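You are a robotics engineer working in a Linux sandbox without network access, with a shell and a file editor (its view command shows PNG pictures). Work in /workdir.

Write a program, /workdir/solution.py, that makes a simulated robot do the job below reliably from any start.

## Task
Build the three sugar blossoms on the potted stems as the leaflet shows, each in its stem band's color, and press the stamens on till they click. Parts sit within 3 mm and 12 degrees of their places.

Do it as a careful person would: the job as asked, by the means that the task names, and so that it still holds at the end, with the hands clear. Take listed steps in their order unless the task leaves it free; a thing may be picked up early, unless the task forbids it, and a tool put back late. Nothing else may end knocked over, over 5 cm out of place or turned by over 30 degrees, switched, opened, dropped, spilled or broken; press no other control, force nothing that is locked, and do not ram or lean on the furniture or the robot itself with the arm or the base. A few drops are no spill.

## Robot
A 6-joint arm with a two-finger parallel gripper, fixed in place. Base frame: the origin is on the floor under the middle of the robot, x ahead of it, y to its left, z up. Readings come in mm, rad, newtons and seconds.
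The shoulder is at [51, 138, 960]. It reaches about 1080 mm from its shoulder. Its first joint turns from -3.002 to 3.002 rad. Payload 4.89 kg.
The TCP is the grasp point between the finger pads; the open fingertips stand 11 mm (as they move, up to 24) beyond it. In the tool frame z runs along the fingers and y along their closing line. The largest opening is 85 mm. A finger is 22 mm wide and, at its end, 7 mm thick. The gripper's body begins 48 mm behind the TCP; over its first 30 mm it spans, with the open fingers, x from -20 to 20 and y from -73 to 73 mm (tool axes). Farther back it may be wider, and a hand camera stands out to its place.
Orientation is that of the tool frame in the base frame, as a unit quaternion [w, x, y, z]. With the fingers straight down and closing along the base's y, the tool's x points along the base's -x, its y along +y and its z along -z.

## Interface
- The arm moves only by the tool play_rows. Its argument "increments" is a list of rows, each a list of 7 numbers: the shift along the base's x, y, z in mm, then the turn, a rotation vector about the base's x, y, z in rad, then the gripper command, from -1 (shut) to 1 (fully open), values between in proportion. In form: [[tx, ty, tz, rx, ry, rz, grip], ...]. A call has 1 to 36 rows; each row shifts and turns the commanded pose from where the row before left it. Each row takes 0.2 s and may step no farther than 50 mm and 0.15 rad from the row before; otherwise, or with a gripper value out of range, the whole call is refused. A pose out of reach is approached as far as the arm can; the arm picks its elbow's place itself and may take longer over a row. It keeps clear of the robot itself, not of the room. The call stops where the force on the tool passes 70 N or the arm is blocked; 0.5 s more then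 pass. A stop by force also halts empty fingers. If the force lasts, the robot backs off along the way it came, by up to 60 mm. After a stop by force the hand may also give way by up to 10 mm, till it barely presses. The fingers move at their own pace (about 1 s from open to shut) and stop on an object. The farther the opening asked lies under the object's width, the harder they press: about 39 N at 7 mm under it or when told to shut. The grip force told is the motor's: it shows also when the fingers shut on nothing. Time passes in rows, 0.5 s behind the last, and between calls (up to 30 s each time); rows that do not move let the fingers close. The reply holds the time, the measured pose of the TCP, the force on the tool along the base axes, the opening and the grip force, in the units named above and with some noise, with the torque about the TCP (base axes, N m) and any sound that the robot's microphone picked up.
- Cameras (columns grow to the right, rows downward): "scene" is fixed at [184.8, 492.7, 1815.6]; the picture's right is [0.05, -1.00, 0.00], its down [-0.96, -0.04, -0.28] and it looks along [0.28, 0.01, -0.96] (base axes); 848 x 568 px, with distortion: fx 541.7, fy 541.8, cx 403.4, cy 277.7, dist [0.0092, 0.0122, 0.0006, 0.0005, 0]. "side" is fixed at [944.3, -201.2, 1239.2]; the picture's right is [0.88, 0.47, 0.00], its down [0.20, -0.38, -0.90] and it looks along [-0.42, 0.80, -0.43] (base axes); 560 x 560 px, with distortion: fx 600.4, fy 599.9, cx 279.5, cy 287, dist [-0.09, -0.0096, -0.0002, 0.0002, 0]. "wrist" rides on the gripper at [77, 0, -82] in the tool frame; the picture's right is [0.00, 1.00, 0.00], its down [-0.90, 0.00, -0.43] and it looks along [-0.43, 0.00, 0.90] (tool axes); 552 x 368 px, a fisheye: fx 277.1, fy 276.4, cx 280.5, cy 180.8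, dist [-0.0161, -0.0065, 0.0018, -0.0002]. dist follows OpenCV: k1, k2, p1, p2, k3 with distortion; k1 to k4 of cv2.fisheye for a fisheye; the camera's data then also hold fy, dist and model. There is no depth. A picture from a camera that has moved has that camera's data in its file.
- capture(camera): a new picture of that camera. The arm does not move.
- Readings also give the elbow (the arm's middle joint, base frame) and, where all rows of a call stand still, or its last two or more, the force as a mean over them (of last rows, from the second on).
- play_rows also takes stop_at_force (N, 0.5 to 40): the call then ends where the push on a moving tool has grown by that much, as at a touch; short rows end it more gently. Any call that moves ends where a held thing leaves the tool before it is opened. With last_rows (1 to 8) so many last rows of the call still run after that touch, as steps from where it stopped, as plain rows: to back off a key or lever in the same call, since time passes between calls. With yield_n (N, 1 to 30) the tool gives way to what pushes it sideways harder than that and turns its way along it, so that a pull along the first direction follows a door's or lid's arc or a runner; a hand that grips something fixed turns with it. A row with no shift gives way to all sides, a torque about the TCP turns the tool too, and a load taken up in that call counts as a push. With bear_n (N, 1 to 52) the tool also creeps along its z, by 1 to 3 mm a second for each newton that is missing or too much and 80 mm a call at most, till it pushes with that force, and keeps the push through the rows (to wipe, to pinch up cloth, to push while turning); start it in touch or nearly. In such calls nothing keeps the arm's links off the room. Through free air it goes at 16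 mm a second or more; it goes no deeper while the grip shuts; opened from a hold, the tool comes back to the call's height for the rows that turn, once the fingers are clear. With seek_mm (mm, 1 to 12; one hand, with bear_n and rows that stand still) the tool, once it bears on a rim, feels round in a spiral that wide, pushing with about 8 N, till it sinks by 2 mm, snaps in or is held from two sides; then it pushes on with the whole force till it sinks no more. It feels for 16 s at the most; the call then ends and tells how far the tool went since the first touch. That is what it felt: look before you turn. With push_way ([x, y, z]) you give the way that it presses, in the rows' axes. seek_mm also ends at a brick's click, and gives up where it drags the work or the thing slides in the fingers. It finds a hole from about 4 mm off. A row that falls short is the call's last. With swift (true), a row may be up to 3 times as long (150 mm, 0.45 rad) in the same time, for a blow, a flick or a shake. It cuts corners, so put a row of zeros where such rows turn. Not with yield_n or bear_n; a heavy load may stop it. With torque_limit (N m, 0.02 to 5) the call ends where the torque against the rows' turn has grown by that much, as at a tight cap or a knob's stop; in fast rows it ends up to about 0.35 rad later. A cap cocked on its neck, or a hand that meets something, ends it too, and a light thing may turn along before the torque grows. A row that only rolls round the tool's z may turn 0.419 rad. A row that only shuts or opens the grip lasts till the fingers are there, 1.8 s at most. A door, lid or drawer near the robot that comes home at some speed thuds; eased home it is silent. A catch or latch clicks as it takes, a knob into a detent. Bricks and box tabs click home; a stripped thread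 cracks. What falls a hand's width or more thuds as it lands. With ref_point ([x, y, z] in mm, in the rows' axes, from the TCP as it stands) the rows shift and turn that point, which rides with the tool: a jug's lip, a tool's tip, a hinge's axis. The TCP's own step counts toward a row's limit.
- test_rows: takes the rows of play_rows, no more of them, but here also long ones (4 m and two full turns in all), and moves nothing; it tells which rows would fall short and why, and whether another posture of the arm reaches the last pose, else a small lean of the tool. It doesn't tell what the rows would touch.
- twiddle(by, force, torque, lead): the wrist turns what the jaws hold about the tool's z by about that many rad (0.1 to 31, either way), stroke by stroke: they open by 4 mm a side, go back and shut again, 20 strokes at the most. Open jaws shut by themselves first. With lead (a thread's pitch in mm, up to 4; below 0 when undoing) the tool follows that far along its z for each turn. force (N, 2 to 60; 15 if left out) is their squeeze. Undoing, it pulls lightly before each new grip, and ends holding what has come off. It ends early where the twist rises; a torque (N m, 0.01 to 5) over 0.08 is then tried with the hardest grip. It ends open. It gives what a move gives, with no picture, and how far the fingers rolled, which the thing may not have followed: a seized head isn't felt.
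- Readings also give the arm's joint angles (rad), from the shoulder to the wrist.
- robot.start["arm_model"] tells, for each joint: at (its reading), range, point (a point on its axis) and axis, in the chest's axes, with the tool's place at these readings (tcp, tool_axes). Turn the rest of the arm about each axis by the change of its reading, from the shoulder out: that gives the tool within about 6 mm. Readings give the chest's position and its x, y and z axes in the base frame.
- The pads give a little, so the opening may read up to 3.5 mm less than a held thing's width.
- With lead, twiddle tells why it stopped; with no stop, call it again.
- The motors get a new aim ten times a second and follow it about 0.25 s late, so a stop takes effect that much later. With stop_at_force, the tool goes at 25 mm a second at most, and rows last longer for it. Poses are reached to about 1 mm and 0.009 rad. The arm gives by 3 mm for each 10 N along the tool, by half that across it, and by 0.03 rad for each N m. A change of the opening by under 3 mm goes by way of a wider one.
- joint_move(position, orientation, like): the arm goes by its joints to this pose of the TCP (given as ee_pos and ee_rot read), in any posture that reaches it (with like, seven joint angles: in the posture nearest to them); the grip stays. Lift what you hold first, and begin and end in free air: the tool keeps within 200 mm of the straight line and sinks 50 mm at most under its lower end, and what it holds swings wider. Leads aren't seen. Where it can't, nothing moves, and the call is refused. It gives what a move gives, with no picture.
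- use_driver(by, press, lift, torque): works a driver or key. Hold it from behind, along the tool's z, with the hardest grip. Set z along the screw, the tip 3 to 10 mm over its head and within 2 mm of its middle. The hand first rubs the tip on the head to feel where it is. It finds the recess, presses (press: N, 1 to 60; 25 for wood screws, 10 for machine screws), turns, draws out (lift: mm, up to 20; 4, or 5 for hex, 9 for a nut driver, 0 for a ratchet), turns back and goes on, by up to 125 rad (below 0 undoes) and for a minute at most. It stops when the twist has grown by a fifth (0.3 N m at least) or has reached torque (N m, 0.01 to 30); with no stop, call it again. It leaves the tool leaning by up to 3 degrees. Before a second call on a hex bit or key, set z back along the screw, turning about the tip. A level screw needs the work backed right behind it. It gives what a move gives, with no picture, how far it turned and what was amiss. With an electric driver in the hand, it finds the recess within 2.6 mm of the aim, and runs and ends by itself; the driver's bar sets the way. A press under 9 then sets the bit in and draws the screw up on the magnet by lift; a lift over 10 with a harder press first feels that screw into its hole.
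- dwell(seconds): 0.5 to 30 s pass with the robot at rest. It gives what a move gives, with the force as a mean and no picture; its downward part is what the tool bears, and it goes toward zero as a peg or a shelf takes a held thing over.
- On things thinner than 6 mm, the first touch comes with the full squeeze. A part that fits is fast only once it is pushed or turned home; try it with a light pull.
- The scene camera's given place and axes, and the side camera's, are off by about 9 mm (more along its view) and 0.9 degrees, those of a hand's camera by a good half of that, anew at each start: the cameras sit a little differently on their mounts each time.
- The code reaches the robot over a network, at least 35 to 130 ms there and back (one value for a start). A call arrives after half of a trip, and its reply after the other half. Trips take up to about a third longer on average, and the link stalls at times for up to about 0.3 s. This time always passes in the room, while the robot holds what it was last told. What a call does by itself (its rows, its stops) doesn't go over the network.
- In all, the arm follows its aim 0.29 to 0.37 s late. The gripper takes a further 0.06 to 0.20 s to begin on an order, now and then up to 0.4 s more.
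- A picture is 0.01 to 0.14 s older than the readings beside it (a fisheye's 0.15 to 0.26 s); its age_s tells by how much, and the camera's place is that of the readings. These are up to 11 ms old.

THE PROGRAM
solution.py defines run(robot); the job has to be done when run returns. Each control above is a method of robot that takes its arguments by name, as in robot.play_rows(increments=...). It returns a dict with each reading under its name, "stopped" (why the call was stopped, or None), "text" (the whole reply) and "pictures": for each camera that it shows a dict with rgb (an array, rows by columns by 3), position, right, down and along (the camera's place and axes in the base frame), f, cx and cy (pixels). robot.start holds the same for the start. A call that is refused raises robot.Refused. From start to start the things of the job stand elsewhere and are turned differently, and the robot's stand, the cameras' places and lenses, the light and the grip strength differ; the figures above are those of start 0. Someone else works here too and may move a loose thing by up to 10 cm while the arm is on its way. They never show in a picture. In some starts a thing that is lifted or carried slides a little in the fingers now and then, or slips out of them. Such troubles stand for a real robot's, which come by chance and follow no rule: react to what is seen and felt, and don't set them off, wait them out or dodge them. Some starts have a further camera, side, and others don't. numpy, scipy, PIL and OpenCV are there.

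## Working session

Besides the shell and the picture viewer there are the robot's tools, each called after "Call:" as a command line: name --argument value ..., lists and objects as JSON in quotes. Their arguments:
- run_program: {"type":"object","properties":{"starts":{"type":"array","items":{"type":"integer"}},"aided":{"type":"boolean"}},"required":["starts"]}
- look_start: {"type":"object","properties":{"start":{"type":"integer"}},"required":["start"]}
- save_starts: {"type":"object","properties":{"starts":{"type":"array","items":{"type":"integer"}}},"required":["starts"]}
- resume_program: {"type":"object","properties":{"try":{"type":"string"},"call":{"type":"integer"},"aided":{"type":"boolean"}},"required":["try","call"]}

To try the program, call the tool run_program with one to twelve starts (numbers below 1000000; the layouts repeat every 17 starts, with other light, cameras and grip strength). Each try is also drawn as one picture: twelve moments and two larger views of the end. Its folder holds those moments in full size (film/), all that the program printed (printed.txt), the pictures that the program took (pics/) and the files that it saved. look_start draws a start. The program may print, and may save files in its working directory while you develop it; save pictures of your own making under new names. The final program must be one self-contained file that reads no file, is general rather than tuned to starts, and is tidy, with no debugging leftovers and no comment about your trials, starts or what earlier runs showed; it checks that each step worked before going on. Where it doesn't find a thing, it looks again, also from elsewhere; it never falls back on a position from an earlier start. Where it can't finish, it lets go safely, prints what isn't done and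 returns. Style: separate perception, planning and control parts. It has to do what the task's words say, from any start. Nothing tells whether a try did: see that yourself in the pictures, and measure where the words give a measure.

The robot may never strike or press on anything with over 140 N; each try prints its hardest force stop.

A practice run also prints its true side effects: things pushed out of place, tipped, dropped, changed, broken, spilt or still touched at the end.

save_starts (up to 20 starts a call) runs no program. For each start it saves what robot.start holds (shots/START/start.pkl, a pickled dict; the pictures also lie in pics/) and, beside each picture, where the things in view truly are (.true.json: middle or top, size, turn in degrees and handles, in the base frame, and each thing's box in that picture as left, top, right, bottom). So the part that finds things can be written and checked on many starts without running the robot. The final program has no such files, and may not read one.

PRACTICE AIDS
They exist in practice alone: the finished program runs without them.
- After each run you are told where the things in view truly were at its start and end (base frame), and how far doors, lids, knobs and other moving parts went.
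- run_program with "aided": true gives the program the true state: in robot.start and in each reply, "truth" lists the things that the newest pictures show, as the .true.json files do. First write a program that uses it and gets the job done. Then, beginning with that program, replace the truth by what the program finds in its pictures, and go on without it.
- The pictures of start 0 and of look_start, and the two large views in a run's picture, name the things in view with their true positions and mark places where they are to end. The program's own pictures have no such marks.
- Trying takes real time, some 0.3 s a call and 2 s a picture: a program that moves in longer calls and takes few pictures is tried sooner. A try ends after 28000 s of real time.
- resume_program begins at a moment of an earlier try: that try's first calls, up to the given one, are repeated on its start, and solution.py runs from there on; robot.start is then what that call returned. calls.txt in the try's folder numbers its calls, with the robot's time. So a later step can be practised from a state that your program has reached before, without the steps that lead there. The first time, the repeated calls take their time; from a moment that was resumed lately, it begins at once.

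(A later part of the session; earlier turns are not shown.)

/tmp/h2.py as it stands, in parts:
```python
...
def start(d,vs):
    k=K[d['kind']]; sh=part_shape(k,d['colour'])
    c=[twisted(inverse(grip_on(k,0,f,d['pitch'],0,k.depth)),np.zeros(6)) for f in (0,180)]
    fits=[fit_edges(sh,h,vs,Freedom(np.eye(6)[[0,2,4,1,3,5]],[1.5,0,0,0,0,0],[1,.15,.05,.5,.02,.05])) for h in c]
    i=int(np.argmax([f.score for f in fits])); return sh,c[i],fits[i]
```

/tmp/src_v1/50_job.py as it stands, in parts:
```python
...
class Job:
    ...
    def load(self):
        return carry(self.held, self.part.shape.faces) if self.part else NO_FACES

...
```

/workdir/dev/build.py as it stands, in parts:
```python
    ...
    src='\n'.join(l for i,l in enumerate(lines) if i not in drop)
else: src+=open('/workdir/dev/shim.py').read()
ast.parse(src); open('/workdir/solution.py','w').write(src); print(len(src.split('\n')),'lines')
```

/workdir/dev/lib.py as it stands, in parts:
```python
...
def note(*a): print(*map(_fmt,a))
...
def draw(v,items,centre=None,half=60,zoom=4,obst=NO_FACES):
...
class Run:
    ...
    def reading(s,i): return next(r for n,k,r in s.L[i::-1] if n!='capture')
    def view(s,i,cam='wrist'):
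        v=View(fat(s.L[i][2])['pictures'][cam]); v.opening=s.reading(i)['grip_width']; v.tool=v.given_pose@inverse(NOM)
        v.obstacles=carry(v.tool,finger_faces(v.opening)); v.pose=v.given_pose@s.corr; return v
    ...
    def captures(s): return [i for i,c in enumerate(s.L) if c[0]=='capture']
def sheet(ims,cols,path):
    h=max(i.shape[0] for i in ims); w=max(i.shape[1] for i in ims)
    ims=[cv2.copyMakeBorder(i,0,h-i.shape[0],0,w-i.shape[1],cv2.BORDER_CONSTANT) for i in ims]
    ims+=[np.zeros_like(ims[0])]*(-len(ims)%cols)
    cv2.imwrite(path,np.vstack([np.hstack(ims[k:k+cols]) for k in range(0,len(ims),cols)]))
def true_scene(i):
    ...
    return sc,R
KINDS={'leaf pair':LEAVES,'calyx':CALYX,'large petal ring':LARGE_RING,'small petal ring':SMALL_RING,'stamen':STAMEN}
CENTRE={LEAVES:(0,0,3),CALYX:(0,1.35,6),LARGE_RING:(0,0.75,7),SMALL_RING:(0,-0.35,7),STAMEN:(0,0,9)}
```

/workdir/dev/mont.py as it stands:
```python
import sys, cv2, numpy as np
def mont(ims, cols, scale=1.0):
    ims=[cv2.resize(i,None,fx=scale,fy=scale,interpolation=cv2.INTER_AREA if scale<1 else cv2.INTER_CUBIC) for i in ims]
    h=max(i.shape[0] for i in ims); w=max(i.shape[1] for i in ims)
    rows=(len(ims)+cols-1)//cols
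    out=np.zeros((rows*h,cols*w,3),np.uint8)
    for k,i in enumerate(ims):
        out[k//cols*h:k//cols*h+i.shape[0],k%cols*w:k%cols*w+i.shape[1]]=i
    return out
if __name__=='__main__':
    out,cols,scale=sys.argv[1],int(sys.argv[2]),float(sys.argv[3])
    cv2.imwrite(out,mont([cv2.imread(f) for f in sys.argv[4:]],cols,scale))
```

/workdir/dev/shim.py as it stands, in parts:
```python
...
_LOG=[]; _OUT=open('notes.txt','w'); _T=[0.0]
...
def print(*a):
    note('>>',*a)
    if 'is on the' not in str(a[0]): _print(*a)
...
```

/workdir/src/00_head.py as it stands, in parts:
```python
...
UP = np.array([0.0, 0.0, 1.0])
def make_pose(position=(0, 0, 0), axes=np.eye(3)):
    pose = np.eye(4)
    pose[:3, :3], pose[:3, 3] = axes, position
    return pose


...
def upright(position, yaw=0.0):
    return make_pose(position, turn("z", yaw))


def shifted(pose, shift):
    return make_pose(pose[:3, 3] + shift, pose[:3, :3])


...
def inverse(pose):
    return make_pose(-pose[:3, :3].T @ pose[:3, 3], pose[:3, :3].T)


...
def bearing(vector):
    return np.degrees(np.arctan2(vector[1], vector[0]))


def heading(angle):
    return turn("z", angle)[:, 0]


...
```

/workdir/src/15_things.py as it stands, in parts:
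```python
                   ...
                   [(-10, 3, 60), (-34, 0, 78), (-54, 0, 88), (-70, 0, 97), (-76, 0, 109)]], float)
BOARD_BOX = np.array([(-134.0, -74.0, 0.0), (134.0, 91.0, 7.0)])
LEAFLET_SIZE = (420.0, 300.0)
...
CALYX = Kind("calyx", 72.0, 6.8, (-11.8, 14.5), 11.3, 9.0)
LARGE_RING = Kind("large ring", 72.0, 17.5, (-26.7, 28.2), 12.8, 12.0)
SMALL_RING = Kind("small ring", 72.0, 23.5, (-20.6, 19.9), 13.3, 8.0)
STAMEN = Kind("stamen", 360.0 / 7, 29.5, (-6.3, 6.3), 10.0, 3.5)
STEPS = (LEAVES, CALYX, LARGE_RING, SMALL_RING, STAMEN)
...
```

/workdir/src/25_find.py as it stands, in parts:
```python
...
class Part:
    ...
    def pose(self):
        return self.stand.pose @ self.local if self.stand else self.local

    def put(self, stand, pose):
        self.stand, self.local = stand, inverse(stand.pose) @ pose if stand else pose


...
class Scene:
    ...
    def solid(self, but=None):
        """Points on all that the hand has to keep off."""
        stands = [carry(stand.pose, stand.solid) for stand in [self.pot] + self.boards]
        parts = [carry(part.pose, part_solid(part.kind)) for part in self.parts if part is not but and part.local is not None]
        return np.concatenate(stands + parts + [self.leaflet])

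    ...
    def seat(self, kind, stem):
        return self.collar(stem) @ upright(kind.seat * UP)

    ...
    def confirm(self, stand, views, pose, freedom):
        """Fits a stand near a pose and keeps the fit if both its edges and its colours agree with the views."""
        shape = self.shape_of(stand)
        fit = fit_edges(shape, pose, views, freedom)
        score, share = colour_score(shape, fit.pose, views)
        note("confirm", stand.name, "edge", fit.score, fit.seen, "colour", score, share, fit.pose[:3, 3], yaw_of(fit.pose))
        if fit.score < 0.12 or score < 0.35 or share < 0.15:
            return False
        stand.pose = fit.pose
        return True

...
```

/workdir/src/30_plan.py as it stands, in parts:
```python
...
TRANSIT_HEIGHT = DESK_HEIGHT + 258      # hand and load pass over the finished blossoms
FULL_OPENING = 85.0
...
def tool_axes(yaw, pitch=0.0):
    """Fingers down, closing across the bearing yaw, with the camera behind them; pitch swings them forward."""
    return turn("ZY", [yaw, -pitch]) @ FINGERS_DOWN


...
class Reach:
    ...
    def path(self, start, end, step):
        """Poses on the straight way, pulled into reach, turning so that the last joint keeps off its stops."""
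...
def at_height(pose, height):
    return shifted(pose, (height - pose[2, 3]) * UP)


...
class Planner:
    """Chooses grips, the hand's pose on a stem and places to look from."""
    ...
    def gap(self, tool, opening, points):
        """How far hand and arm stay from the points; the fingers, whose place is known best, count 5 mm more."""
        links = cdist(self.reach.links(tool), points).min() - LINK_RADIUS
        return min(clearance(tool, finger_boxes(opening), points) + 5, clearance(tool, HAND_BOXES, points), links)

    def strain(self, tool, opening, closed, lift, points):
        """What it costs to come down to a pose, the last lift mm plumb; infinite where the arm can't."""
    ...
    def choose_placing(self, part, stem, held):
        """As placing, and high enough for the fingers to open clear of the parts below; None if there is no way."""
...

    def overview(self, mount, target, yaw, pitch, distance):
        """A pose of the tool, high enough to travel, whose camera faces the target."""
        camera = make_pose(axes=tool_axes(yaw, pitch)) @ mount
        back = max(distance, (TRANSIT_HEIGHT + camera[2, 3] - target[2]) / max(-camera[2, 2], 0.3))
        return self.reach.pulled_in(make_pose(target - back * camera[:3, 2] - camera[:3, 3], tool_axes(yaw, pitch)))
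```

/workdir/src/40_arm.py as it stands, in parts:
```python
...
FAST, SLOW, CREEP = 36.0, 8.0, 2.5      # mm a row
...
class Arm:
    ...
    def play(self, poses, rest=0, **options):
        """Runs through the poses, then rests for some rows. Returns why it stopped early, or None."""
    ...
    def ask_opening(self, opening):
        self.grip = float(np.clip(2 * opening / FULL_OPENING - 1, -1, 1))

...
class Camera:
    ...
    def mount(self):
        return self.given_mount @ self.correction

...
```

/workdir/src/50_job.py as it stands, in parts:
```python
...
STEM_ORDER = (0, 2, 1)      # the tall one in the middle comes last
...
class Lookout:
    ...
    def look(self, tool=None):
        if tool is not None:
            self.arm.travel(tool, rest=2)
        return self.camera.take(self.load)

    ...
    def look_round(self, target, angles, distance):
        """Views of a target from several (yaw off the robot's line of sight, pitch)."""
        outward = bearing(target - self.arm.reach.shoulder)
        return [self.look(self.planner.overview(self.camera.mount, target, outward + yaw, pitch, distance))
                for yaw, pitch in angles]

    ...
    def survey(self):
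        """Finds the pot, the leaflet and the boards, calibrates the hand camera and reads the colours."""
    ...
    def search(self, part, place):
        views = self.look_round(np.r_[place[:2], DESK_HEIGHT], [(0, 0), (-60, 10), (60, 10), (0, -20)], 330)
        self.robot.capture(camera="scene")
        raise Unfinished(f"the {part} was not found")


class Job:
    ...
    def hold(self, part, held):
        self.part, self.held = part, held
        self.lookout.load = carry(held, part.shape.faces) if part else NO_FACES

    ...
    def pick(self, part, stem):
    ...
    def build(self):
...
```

View /tmp/d1.png

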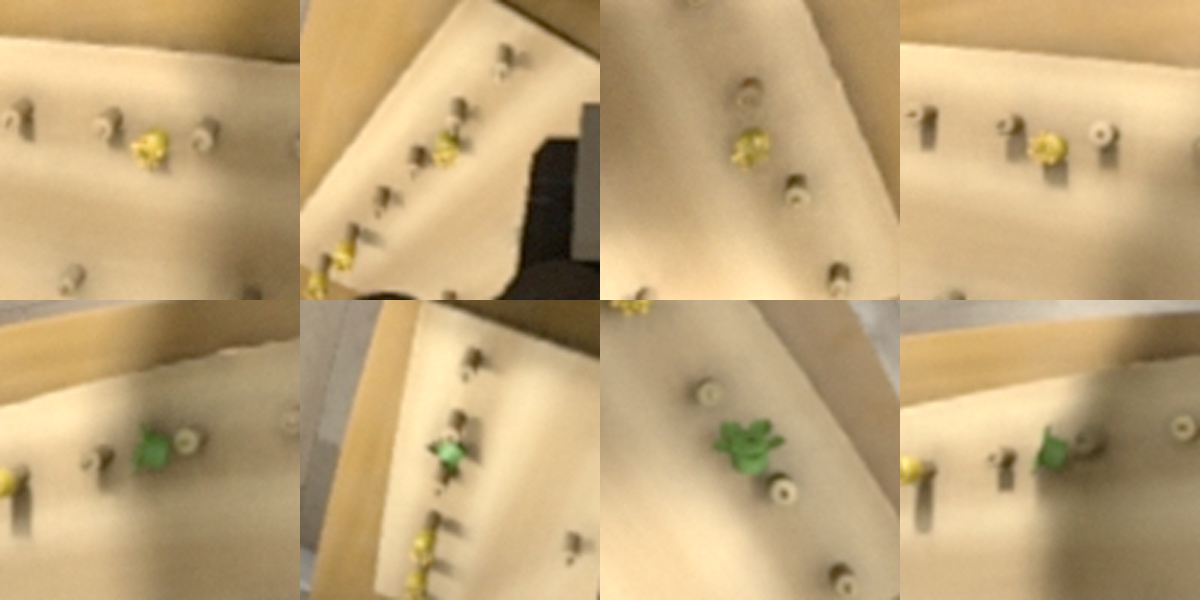

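```bash
cd /workdir && cp -r src /tmp/src_v2 && python - <<'E'
p='src/25_find.py'; s=open(p).read()
s=s.replace("if fit.score < 0.12 or score < 0.35 or share < 0.15:","if fit.score < 0.17 or score < 0.35 or (share < 0.15 and fit.seen < 100):")
open(p,'w').write(s)
p='src/15_things.py'; s=open(p).read()
s=s.replace("(134.0, 91.0, 7.0)","(134.0, 91.0, 8.5)")
open(p,'w').write(s)
p='src/30_plan.py'; s=open(p).read()
s=s.replace('''    def overview(self''','''    def close_up(self, target, yaw):
        """A pose of the tool low over a target, or None where there is no room for that."""
        points = self.scene.solid()
        for rise, pitch in itertools.product((65, 95, 130, 170), (0, 12, 24, 36)):
            tool = make_pose(target + rise * UP - (rise - 45) * np.radians(pitch) * heading(yaw), tool_axes(yaw, pitch))
            if np.isfinite(self.strain(tool, FULL_OPENING, FULL_OPENING, 0, points)) and self.gap(tool, FULL_OPENING, points) > 18:
                return tool
        return None

    def overview(self''')
open(p,'w').write(s)
p='dev/build.py'; s=open(p).read()
s=s.replace("else: src+=open('/workdir/dev/shim.py').read()","else: src+=open('/workdir/dev/shim.py').read()+''.join(open('/workdir/dev/%s.py'%a).read() for a in sys.argv[1:])")
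open(p,'w').write(s)
E
cat > dev/x_drops.py <<'E'

def _build(self):
    self.lookout.survey(); arm=self.arm; sc=self.scene; lk=self.lookout
    rng=np.random.default_rng(int(abs(arm.reading['ee_pos'][0])*10))
    for kind,stem in itertools.product(STEPS,STEM_ORDER):
        band=sc.bands[stem]
        part=next(p for p in sc.parts if p.kind is kind and p.stand in sc.boards and p.colour in (band,'green','yellow'))
        if stem==0 and kind is not STAMEN and kind is not SMALL_RING:
            self.mount(part,stem); continue
        try:
            self.pick(part,stem); arm.rise(); start=arm.goal
            sp=self.planner.choose_placing(part,stem,self.held).spin
            end=at_height(sc.seat(kind,stem)@upright((0,0,0),sp)@inverse(self.held),TRANSIT_HEIGHT)
            poses=[arm.aim]+[shifted(p,arm.bias) for p in arm.reach.path(start,end,FAST)]
            tw=list(map(twist_between,poses,poses[1:]))+[np.zeros(6)]*3; k=int(rng.choice([0,0,1,2,rng.integers(len(tw)),rng.integers(len(tw))]))
            g=arm.grip; arm.ask_opening(arm.opening+5)
            arm.reading=arm.robot.play_rows(increments=[[*map(float,np.clip(t,-.149,.149)*[0,0,0,1,1,1]+t*[1,1,1,0,0,0]),g if i<k else arm.grip] for i,t in enumerate(tw)]); arm.aim=arm.reported
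            self.hold(None,None); arm.ask_opening(85); arm.play([],rest=8)
            mid=np.r_[(start[:2,3]+end[:2,3])/2,750]; n0=len(_LOG)
            lk.look_round(mid,[(-60,10),(0,0),(60,10),(0,-20)],380)
            nm={'large ring':'large petal ring','small ring':'small petal ring'}.get(kind.name,kind.name)
            T=[t for c in _LOG[n0:] if c[0]=='capture' for t in c[2]['truth'] if t['name']==nm]
            known=[p.pose[:3,3] for p in sc.parts if p.kind is kind and p.local is not None]
            T=[t for t in T if all(np.linalg.norm(np.array(t['centre'])-q)>16 for q in known)]
            if not T: note('DROP',part,k,'unseen',n0); continue
            t=T[-1]; c=np.array(t['centre']); n1=len(_LOG)
            part.put(None,upright(c-6*UP,t['yaw'])); out=bearing(c-arm.reach.shoulder)
            for yaw in (-70,0,70):
                tool=self.planner.close_up(c,out+yaw) if c[2]>700 else None
                if tool is not None: lk.look(tool)
            note('DROP',part,k,c,t['yaw'],t['tilt'],n0,n1,len(_LOG),'from',start[:2,3],'to',end[:2,3])
        except Setback as s:
            note('setback',s); self.hold(None,None); part.stand=part.local=None
Job.build=_build
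E
python dev/build.py x_drops && python - <<'E'
exec(open('/workdir/dev/lib.py').read())
sc,R=true_scene(5); P=Planner(sc,R)
for c in ([700,520,765.],[613,706,815.],[340,900,765.]):
    c=np.array(c); print([None if t is None else (t[:3,3]-c).round().tolist() for t in (P.close_up(c,bearing(c-R.shoulder)+y) for y in (-70,0,70))])
E
```

```text
1619 lines
[[0.0, 0.0, 65.0], [0.0, 0.0, 65.0], [0.0, 0.0, 65.0]]
[[-17.0, 6.0, 130.0], [-11.0, -14.0, 130.0], [11.0, -18.0, 95.0]]
[[-8.0, -0.0, 65.0], [-1.0, -4.0, 65.0], [7.0, -5.0, 65.0]]
```

Call:
run_program --starts '[0,3,4,7,8,11]' --aided true

```text
start 0: the program ran to its end; ended at 865 s after 483 calls; force stops 0; side effects: none; picture: runs/013_start0/film.png
truly, at the start (base frame, mm): potted stems middle [557.0, 562.0, 851.0], turned -114.0 degrees; leaf pair middle [684.0, 427.0, 778.0], turned -41.0 degrees; calyx middle [613.0, 379.0, 781.0], turned -41.0 degrees; large petal ring middle [321.0, 802.0, 782.0], turned -44.0 degrees; small petal ring middle [327.0, 678.0, 782.0], turned -44.0 degrees; leaf pair middle [753.0, 369.0, 778.0], turned -41.0 degrees; calyx middle [648.0, 350.0, 781.0], turned -41.0 degrees; large petal ring middle [386.0, 740.0, 782.0], turned -44.0 degrees; small petal ring middle [197.0, 802.0, 782.0], turned -44.0 degrees; leaf pair middle [821.0, 310.0, 778.0], turned -41.0 degrees; calyx middle [682.0, 321.0, 781.0], turned -41.0 degrees; large petal ring middle [256.0, 864.0, 782.0], turned -44.0 degrees; small petal ring middle [262.0, 740.0, 782.0], turned -44.0 degrees; stamen middle [715.0, 290.0, 784.0], turned 139.0 degrees; stamen middle [749.0, 261.0, 784.0], turned 139.0 degrees; stamen middle [783.0, 232.0, 784.0], turned 139.0 degrees
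truly, at the end (base frame, mm): potted stems middle [556.0, 562.0, 851.0], turned -114.0 degrees; leaf pair middle [522.0, 494.0, 898.0], turned 65.0 degrees; calyx middle [521.0, 496.0, 907.0], turned 29.0 degrees; large petal ring middle [402.0, 702.0, 765.0], turned 167.0 degrees; small petal ring middle [466.0, 669.0, 757.0], turned -39.0 degrees; leaf pair middle [696.0, 393.0, 762.0], turned -28.0 degrees; calyx middle [548.0, 372.0, 756.0], turned -62.0 degrees; large petal ring middle [584.0, 674.0, 757.0], turned -155.0 degrees; small petal ring middle [280.0, 754.0, 767.0], turned -41.0 degrees; leaf pair middle [571.0, 556.0, 918.0], turned 87.0 degrees; calyx middle [665.0, 364.0, 765.0], turned -34.0 degrees; large petal ring middle [523.0, 496.0, 919.0], turned -42.0 degrees; small petal ring middle [390.0, 581.0, 757.0], turned -103.0 degrees; stamen middle [668.0, 339.0, 768.0], turned -168.0 degrees; stamen middle [631.0, 428.0, 765.0], turned -118.0 degrees; stamen middle [632.0, 462.0, 759.0], turned -180.0 degrees
real 804 s, cpu 21 s, 152 pictures

start 3: the program ran to its end; ended at 830 s after 470 calls; force stops 0; side effects: none; picture: runs/013_start3/film.png
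truly, at the start (base frame, mm): potted stems middle [518.0, 578.0, 851.0], turned 18.0 degrees; leaf pair middle [626.0, 449.0, 778.0], turned -50.0 degrees; calyx middle [548.0, 413.0, 781.0], turned -50.0 degrees; large petal ring middle [271.0, 831.0, 782.0], turned -52.0 degrees; small petal ring middle [259.0, 707.0, 782.0], turned -52.0 degrees; leaf pair middle [684.0, 379.0, 778.0], turned -50.0 degrees; calyx middle [577.0, 378.0, 781.0], turned -50.0 degrees; large petal ring middle [326.0, 760.0, 782.0], turned -52.0 degrees; small petal ring middle [148.0, 849.0, 782.0], turned -52.0 degrees; leaf pair middle [741.0, 310.0, 778.0], turned -50.0 degrees; calyx middle [606.0, 344.0, 781.0], turned -50.0 degrees; large petal ring middle [216.0, 902.0, 782.0], turned -52.0 degrees; small petal ring middle [203.0, 778.0, 782.0], turned -52.0 degrees; stamen middle [633.0, 308.0, 784.0], turned 130.0 degrees; stamen middle [662.0, 274.0, 784.0], turned 130.0 degrees; stamen middle [691.0, 239.0, 784.0], turned 130.0 degrees
truly, at the end (base frame, mm): potted stems middle [519.0, 578.0, 851.0], turned 17.0 degrees; leaf pair middle [592.0, 597.0, 898.0], turned 16.0 degrees; calyx middle [591.0, 598.0, 907.0], turned 18.0 degrees; large petal ring middle [349.0, 699.0, 757.0], turned -29.0 degrees; small petal ring middle [270.0, 692.0, 768.0], turned -63.0 degrees; leaf pair middle [656.0, 397.0, 762.0], turned -46.0 degrees; calyx middle [587.0, 421.0, 765.0], turned 129.0 degrees; large petal ring middle [322.0, 725.0, 768.0], turned 109.0 degrees; small petal ring middle [177.0, 830.0, 766.0], turned -42.0 degrees; leaf pair middle [632.0, 428.0, 762.0], turned -53.0 degrees; calyx middle [575.0, 395.0, 765.0], turned 31.0 degrees; large petal ring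 middle [593.0, 598.0, 919.0], turned -54.0 degrees; small petal ring middle [238.0, 766.0, 766.0], turned -31.0 degrees; stamen middle [654.0, 311.0, 765.0], turned 51.0 degrees; stamen middle [575.0, 355.0, 765.0], turned -131.0 degrees; stamen middle [714.0, 287.0, 765.0], turned -106.0 degrees
real 758 s, cpu 22 s, 145 pictures

start 4: the program ran to its end; ended at 885 s after 481 calls; force stops 0; side effects: none; picture: runs/013_start4/film.png
truly, at the start (base frame, mm): potted stems middle [471.0, 596.0, 851.0], turned -10.0 degrees; leaf pair middle [543.0, 435.0, 778.0], turned -34.0 degrees; calyx middle [479.0, 378.0, 781.0], turned -34.0 degrees; large petal ring middle [279.0, 776.0, 782.0], turned -48.0 degrees; small petal ring middle [276.0, 652.0, 782.0], turned -48.0 degrees; leaf pair middle [618.0, 385.0, 778.0], turned -34.0 degrees; calyx middle [516.0, 353.0, 781.0], turned -34.0 degrees; large petal ring middle [339.0, 710.0, 782.0], turned -48.0 degrees; small petal ring middle [155.0, 785.0, 782.0], turned -48.0 degrees; leaf pair middle [693.0, 335.0, 778.0], turned -34.0 degrees; calyx middle [553.0, 328.0, 781.0], turned -34.0 degrees; large petal ring middle [218.0, 843.0, 782.0], turned -48.0 degrees; small petal ring middle [215.0, 718.0, 782.0], turned -48.0 degrees; stamen middle [590.0, 302.0, 784.0], turned 146.0 degrees; stamen middle [628.0, 278.0, 784.0], turned 146.0 degrees; stamen middle [665.0, 253.0, 784.0], turned 146.0 degrees
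truly, at the end (base frame, mm): potted stems middle [471.0, 596.0, 851.0], turned -10.0 degrees; leaf pair middle [545.0, 579.0, 898.0], turned -10.0 degrees; calyx middle [546.0, 580.0, 907.0], turned -10.0 degrees; large petal ring middle [292.0, 712.0, 767.0], turned -174.0 degrees; small petal ring middle [364.0, 573.0, 757.0], turned 122.0 degrees; leaf pair middle [552.0, 453.0, 762.0], turned 108.0 degrees; calyx middle [492.0, 390.0, 769.0], turned -35.0 degrees; large petal ring middle [474.0, 613.0, 922.0], turned -9.0 degrees; small petal ring middle [189.0, 739.0, 766.0], turned 159.0 degrees; leaf pair middle [648.0, 393.0, 762.0], turned -29.0 degrees; calyx middle [509.0, 378.0, 767.0], turned -72.0 degrees; large petal ring middle [547.0, 578.0, 919.0], turned -82.0 degrees; small petal ring middle [251.0, 695.0, 767.0], turned 170.0 degrees; stamen middle [569.0, 301.0, 765.0], turned -89.0 degrees; stamen middle [551.0, 385.0, 768.0], turned 167.0 degrees; stamen middle [632.0, 315.0, 768.0], turned -174.0 degrees
real 764 s, cpu 22 s, 152 pictures

start 7: the program ran to its end; ended at 820 s after 457 calls; force stops 0; side effects: none; picture: runs/013_start7/film.png
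truly, at the start (base frame, mm): potted stems middle [509.0, 693.0, 851.0], turned 47.0 degrees; leaf pair middle [569.0, 575.0, 778.0], turned -39.0 degrees; calyx middle [500.0, 524.0, 781.0], turned -39.0 degrees; large petal ring middle [317.0, 888.0, 782.0], turned -44.0 degrees; small petal ring middle [321.0, 764.0, 782.0], turned -44.0 degrees; leaf pair middle [639.0, 519.0, 778.0], turned -39.0 degrees; calyx middle [535.0, 496.0, 781.0], turned -39.0 degrees; large petal ring middle [381.0, 825.0, 782.0], turned -44.0 degrees; small petal ring middle [193.0, 889.0, 782.0], turned -44.0 degrees; leaf pair middle [710.0, 463.0, 778.0], turned -39.0 degrees; calyx middle [570.0, 468.0, 781.0], turned -39.0 degrees; large petal ring middle [252.0, 951.0, 782.0], turned -44.0 degrees; small petal ring middle [257.0, 826.0, 782.0], turned -44.0 degrees; stamen middle [605.0, 439.0, 784.0], turned 141.0 degrees; stamen middle [640.0, 411.0, 784.0], turned 141.0 degrees; stamen middle [675.0, 383.0, 784.0], turned 141.0 degrees
truly, at the end (base frame, mm): potted stems middle [510.0, 693.0, 851.0], turned 48.0 degrees; leaf pair middle [563.0, 748.0, 898.0], turned -132.0 degrees; calyx middle [565.0, 748.0, 907.0], turned -96.0 degrees; large petal ring middle [297.0, 837.0, 766.0], turned 22.0 degrees; small petal ring middle [424.0, 642.0, 757.0], turned -60.0 degrees; leaf pair middle [622.0, 534.0, 762.0], turned -30.0 degrees; calyx middle [531.0, 645.0, 758.0], turned -119.0 degrees; large petal ring middle [356.0, 833.0, 767.0], turned -29.0 degrees; small petal ring middle [214.0, 841.0, 766.0], turned -50.0 degrees; leaf pair middle [562.0, 633.0, 762.0], turned 21.0 degrees; calyx middle [546.0, 550.0, 765.0], turned -22.0 degrees; large petal ring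 middle [565.0, 747.0, 919.0], turned -97.0 degrees; small petal ring middle [346.0, 789.0, 766.0], turned -13.0 degrees; stamen middle [584.0, 497.0, 765.0], turned 17.0 degrees; stamen middle [565.0, 540.0, 765.0], turned 109.0 degrees; stamen middle [609.0, 460.0, 765.0], turned 25.0 degrees
real 726 s, cpu 21 s, 145 pictures

start 8: the program ran to its end; ended at 842 s after 465 calls; force stops 0; side effects: none; picture: runs/013_start8/film.png
truly, at the start (base frame, mm): potted stems middle [544.0, 577.0, 851.0], turned 125.0 degrees; leaf pair middle [633.0, 402.0, 778.0], turned -44.0 degrees; calyx middle [560.0, 358.0, 781.0], turned -44.0 degrees; large petal ring middle [272.0, 711.0, 782.0], turned -47.0 degrees; small petal ring middle [270.0, 587.0, 782.0], turned -47.0 degrees; leaf pair middle [698.0, 340.0, 778.0], turned -44.0 degrees; calyx middle [592.0, 327.0, 781.0], turned -44.0 degrees; large petal ring middle [333.0, 645.0, 782.0], turned -47.0 degrees; small petal ring middle [147.0, 719.0, 782.0], turned -47.0 degrees; leaf pair middle [763.0, 278.0, 778.0], turned -44.0 degrees; calyx middle [625.0, 296.0, 781.0], turned -44.0 degrees; large petal ring middle [210.0, 777.0, 782.0], turned -47.0 degrees; small petal ring middle [209.0, 653.0, 782.0], turned -47.0 degrees; stamen middle [656.0, 264.0, 784.0], turned 136.0 degrees; stamen middle [689.0, 232.0, 784.0], turned 136.0 degrees; stamen middle [721.0, 201.0, 784.0], turned 136.0 degrees
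truly, at the end (base frame, mm): potted stems middle [544.0, 577.0, 851.0], turned 126.0 degrees; leaf pair middle [503.0, 641.0, 898.0], turned 126.0 degrees; calyx middle [501.0, 641.0, 907.0], turned 55.0 degrees; large petal ring middle [386.0, 685.0, 757.0], turned -58.0 degrees; small petal ring middle [307.0, 622.0, 768.0], turned -61.0 degrees; leaf pair middle [650.0, 424.0, 762.0], turned 47.0 degrees; calyx middle [601.0, 345.0, 765.0], turned 48.0 degrees; large petal ring middle [363.0, 671.0, 767.0], turned -51.0 degrees; small petal ring middle [357.0, 586.0, 758.0], turned -114.0 degrees; leaf pair middle [610.0, 469.0, 756.0], turned 46.0 degrees; calyx middle [520.0, 529.0, 758.0], turned 85.0 degrees; large petal ring middle [503.0, 641.0, 919.0], turned -90.0 degrees; small petal ring middle [415.0, 648.0, 758.0], turned -88.0 degrees; stamen middle [651.0, 398.0, 765.0], turned -126.0 degrees; stamen middle [660.0, 318.0, 768.0], turned 162.0 degrees; stamen middle [667.0, 267.0, 768.0], turned 147.0 degrees
real 779 s, cpu 22 s, 145 pictures

start 11: the program ran to its end; ended at 917 s after 481 calls; force stops 0; side effects: none; picture: runs/013_start11/film.png
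truly, at the start (base frame, mm): potted stems middle [566.0, 581.0, 851.0], turned -89.0 degrees; leaf pair middle [686.0, 444.0, 778.0], turned -45.0 degrees; calyx middle [612.0, 402.0, 781.0], turned -45.0 degrees; large petal ring middle [287.0, 752.0, 782.0], turned -46.0 degrees; small petal ring middle [289.0, 627.0, 782.0], turned -46.0 degrees; leaf pair middle [749.0, 381.0, 778.0], turned -45.0 degrees; calyx middle [643.0, 370.0, 781.0], turned -45.0 degrees; large petal ring middle [350.0, 687.0, 782.0], turned -46.0 degrees; small petal ring middle [163.0, 756.0, 782.0], turned -46.0 degrees; leaf pair middle [813.0, 317.0, 778.0], turned -45.0 degrees; calyx middle [675.0, 338.0, 781.0], turned -45.0 degrees; large petal ring middle [224.0, 816.0, 782.0], turned -46.0 degrees; small petal ring middle [226.0, 692.0, 782.0], turned -46.0 degrees; stamen middle [706.0, 305.0, 784.0], turned 135.0 degrees; stamen middle [738.0, 273.0, 784.0], turned 135.0 degrees; stamen middle [769.0, 242.0, 784.0], turned 135.0 degrees
truly, at the end (base frame, mm): potted stems middle [566.0, 581.0, 851.0], turned -89.0 degrees; leaf pair middle [565.0, 505.0, 898.0], turned 92.0 degrees; calyx middle [564.0, 506.0, 907.0], turned -17.0 degrees; large petal ring middle [528.0, 672.0, 757.0], turned -78.0 degrees; small petal ring middle [330.0, 631.0, 766.0], turned -7.0 degrees; leaf pair middle [730.0, 408.0, 762.0], turned -32.0 degrees; calyx middle [675.0, 385.0, 765.0], turned 112.0 degrees; large petal ring middle [370.0, 664.0, 766.0], turned -62.0 degrees; small petal ring middle [481.0, 604.0, 757.0], turned 61.0 degrees; leaf pair middle [671.0, 481.0, 762.0], turned 41.0 degrees; calyx middle [579.0, 366.0, 759.0], turned 63.0 degrees; large petal ring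 middle [564.0, 504.0, 919.0], turned -88.0 degrees; small petal ring middle [263.0, 663.0, 768.0], turned -41.0 degrees; stamen middle [565.0, 504.0, 933.0], turned 151.0 degrees; stamen middle [721.0, 312.0, 765.0], turned -170.0 degrees; stamen middle [717.0, 336.0, 768.0], turned 153.0 degrees
real 837 s, cpu 21 s, 152 pictures
```

```bash
cd /workdir && cat > dev/dropset.py <<'E'
import glob,re,pickle,numpy as np,collections
out=[]
for f in sorted(glob.glob('/workdir/runs/013_*/notes.txt')):
    for l in open(f):
        if 'setback' in l or 'unseen' in l or 'Trying' in l: print(f.split('/')[3],l.strip()[:120])
        m=re.search(r'DROP (\w+) ([a-z ]+) (\d+) \[(.*?)\] (\S+) (\d+) (\d+) (\d+) (\d+) from \[(.*?)\] to \[(.*?)\]',l)
        if m:
            a=lambda s:np.array(s.split(),float)
            out.append(dict(run=f.split('/')[3],colour=m[1],kind=m[2],k=int(m[3]),c=a(m[4]),yaw=float(m[5]),tilt=int(m[6]),n0=int(m[7]),n1=int(m[8]),n2=int(m[9]),a=a(m[10]),b=a(m[11])))
pickle.dump(out,open('/workdir/dev/drops.pkl','wb'))
by=collections.defaultdict(list)
for d in out:
    t=np.clip((d['c'][:2]-d['a'])@(d['b']-d['a'])/np.sum((d['b']-d['a'])**2),0,1); off=np.linalg.norm(d['c'][:2]-d['a']-t*(d['b']-d['a']))
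    by[d['kind']].append('%d@%d'%(d['tilt'],d['c'][2]-750)+('(off %d)'%off if off>35 else ''))
for k,v in by.items(): print(k,sorted(v,key=lambda s:int(s.split('@')[0])))
E
python dev/dropset.py
```

```text
013_start3 281 t477 setback the pink large ring is not where it was
013_start7 271 t467 setback the pink large ring is not where it was
013_start8 280 t491 setback the pink large ring is not where it was
leaf pair ['0@12(off 36)', '0@168', '0@12', '0@12', '0@12', '0@12', '0@12', '0@12', '0@12', '0@12', '0@12', '14@7']
calyx ['0@6(off 92)', '0@15', '0@15', '0@15', '38@8(off 65)', '53@8', '54@19', '60@9(off 77)', '170@17', '180@15(off 36)', '180@15(off 36)', '180@15']
large ring ['0@7', '0@16', '0@172', '20@17', '30@19', '173@15(off 40)', '176@18', '176@18', '180@7(off 94)']
small ring ['0@7', '0@7', '0@16', '0@7', '0@16', '0@16', '0@16', '0@7', '0@16', '5@8', '5@8(off 46)', '12@17', '23@18', '38@18(off 40)', '39@18', '177@17', '180@7(off 41)', '180@16']
stamen ['0@18', '0@9', '0@18', '0@18', '0@18', '0@18', '0@18', '4@183', '90@15(off 40)', '90@15', '90@15', '90@15', '90@15(off 42)', '90@15', '90@15', '90@15', '90@15', '90@15(off 45)']
```

```bash
cd /workdir && for r in 3 7 8; do grep -B6 "setback" runs/013_start$r/notes.txt | cut -c1-170 | grep -v "grip cost"; done; cat > /tmp/d2.py <<'E'
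exec(open('/workdir/dev/lib.py').read())
D=pickle.load(open('/workdir/dev/drops.pkl','rb')); runs={}
sel=[d for d in D if d['tilt']>100][:8]+[d for d in D if d['tilt']==90][:3]+[d for d in D if 10<d['tilt']<70][:7]
ims=[]
for d in sel:
    R=runs.get(d['run']) or runs.setdefault(d['run'],Run(d['run'])); caps=[i for i in R.captures() if d['n1']<=i<d['n2']]
    im=draw(R.view(caps[1]),[],d['c'],60,2); cv2.putText(im,'%s %d'%(d['kind'][:5],d['tilt']),(4,16),0,0.55,(0,0,0),2); ims.append(im)
sheet(ims,6,'/tmp/d2.png')
E
python /tmp/d2.py
```

```text
275 t468 DROP white large ring 3 [322. 725. 768.] 109.00 176 260 268 276 from [271.49 829.67] to [447.14 549.5 ]
276 t471 pick pink large ring yaw -268.06 pitch 0.00 lean 0.00
278 t473 confirm board of petals edge 0.35 262.51 colour 0.67 1.00 [235.85 804.25 750.18] -52.03
280 t477 part pink large ring edge 0.03 238.16 colour -0.02 1.00 moved [ 2.03 -2.42 -0.03] 6.97 [0.03 0.03 0.02 0.02 0.02 0.02]
281 t477 stays board of petals 0.33 390.27 [-0.35  0.04 -0.  ]
281 t477 setback the pink large ring is not where it was
265 t458 DROP white large ring 1 [362. 827. 769.] -50.00 30 250 258 266 from [306.71 862.03] to [462.24 635.45]
266 t461 pick pink large ring yaw -260.46 pitch 0.00 lean 0.00
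268 t463 confirm board of petals edge 0.33 256.95 colour 0.73 1.00 [285.83 859.   750.5 ] -44.34
270 t467 part pink large ring edge 0.04 235.64 colour 0.17 1.00 moved [ 3.69  1.46 -0.07] 34.72 [0.03 0.04 0.04 0.02 0.04 0.02]
271 t467 stays board of petals 0.31 430.68 [-0.67 -0.24 -0.07]
271 t467 setback the pink large ring is not where it was
274 t480 DROP white large ring 2 [362. 670. 768.] -54.00 176 259 267 275 from [268.73 710.31] to [590.72 517.65]
275 t483 pick pink large ring yaw 24.84 pitch -6.00 lean 0.00
277 t488 confirm board of petals edge 0.35 265.49 colour 0.66 1.00 [238.09 681.29 748.68] -47.14
279 t491 part pink large ring edge 0.03 231.75 colour -0.01 1.00 moved [-0.36 -1.4   0.02] -6.81 [0.03 0.03 0.03 0.02 0.03 0.03]
280 t491 stays board of petals 0.20 431.78 [-0.34  1.21  0.01]
280 t491 setback the pink large ring is not where it was
```

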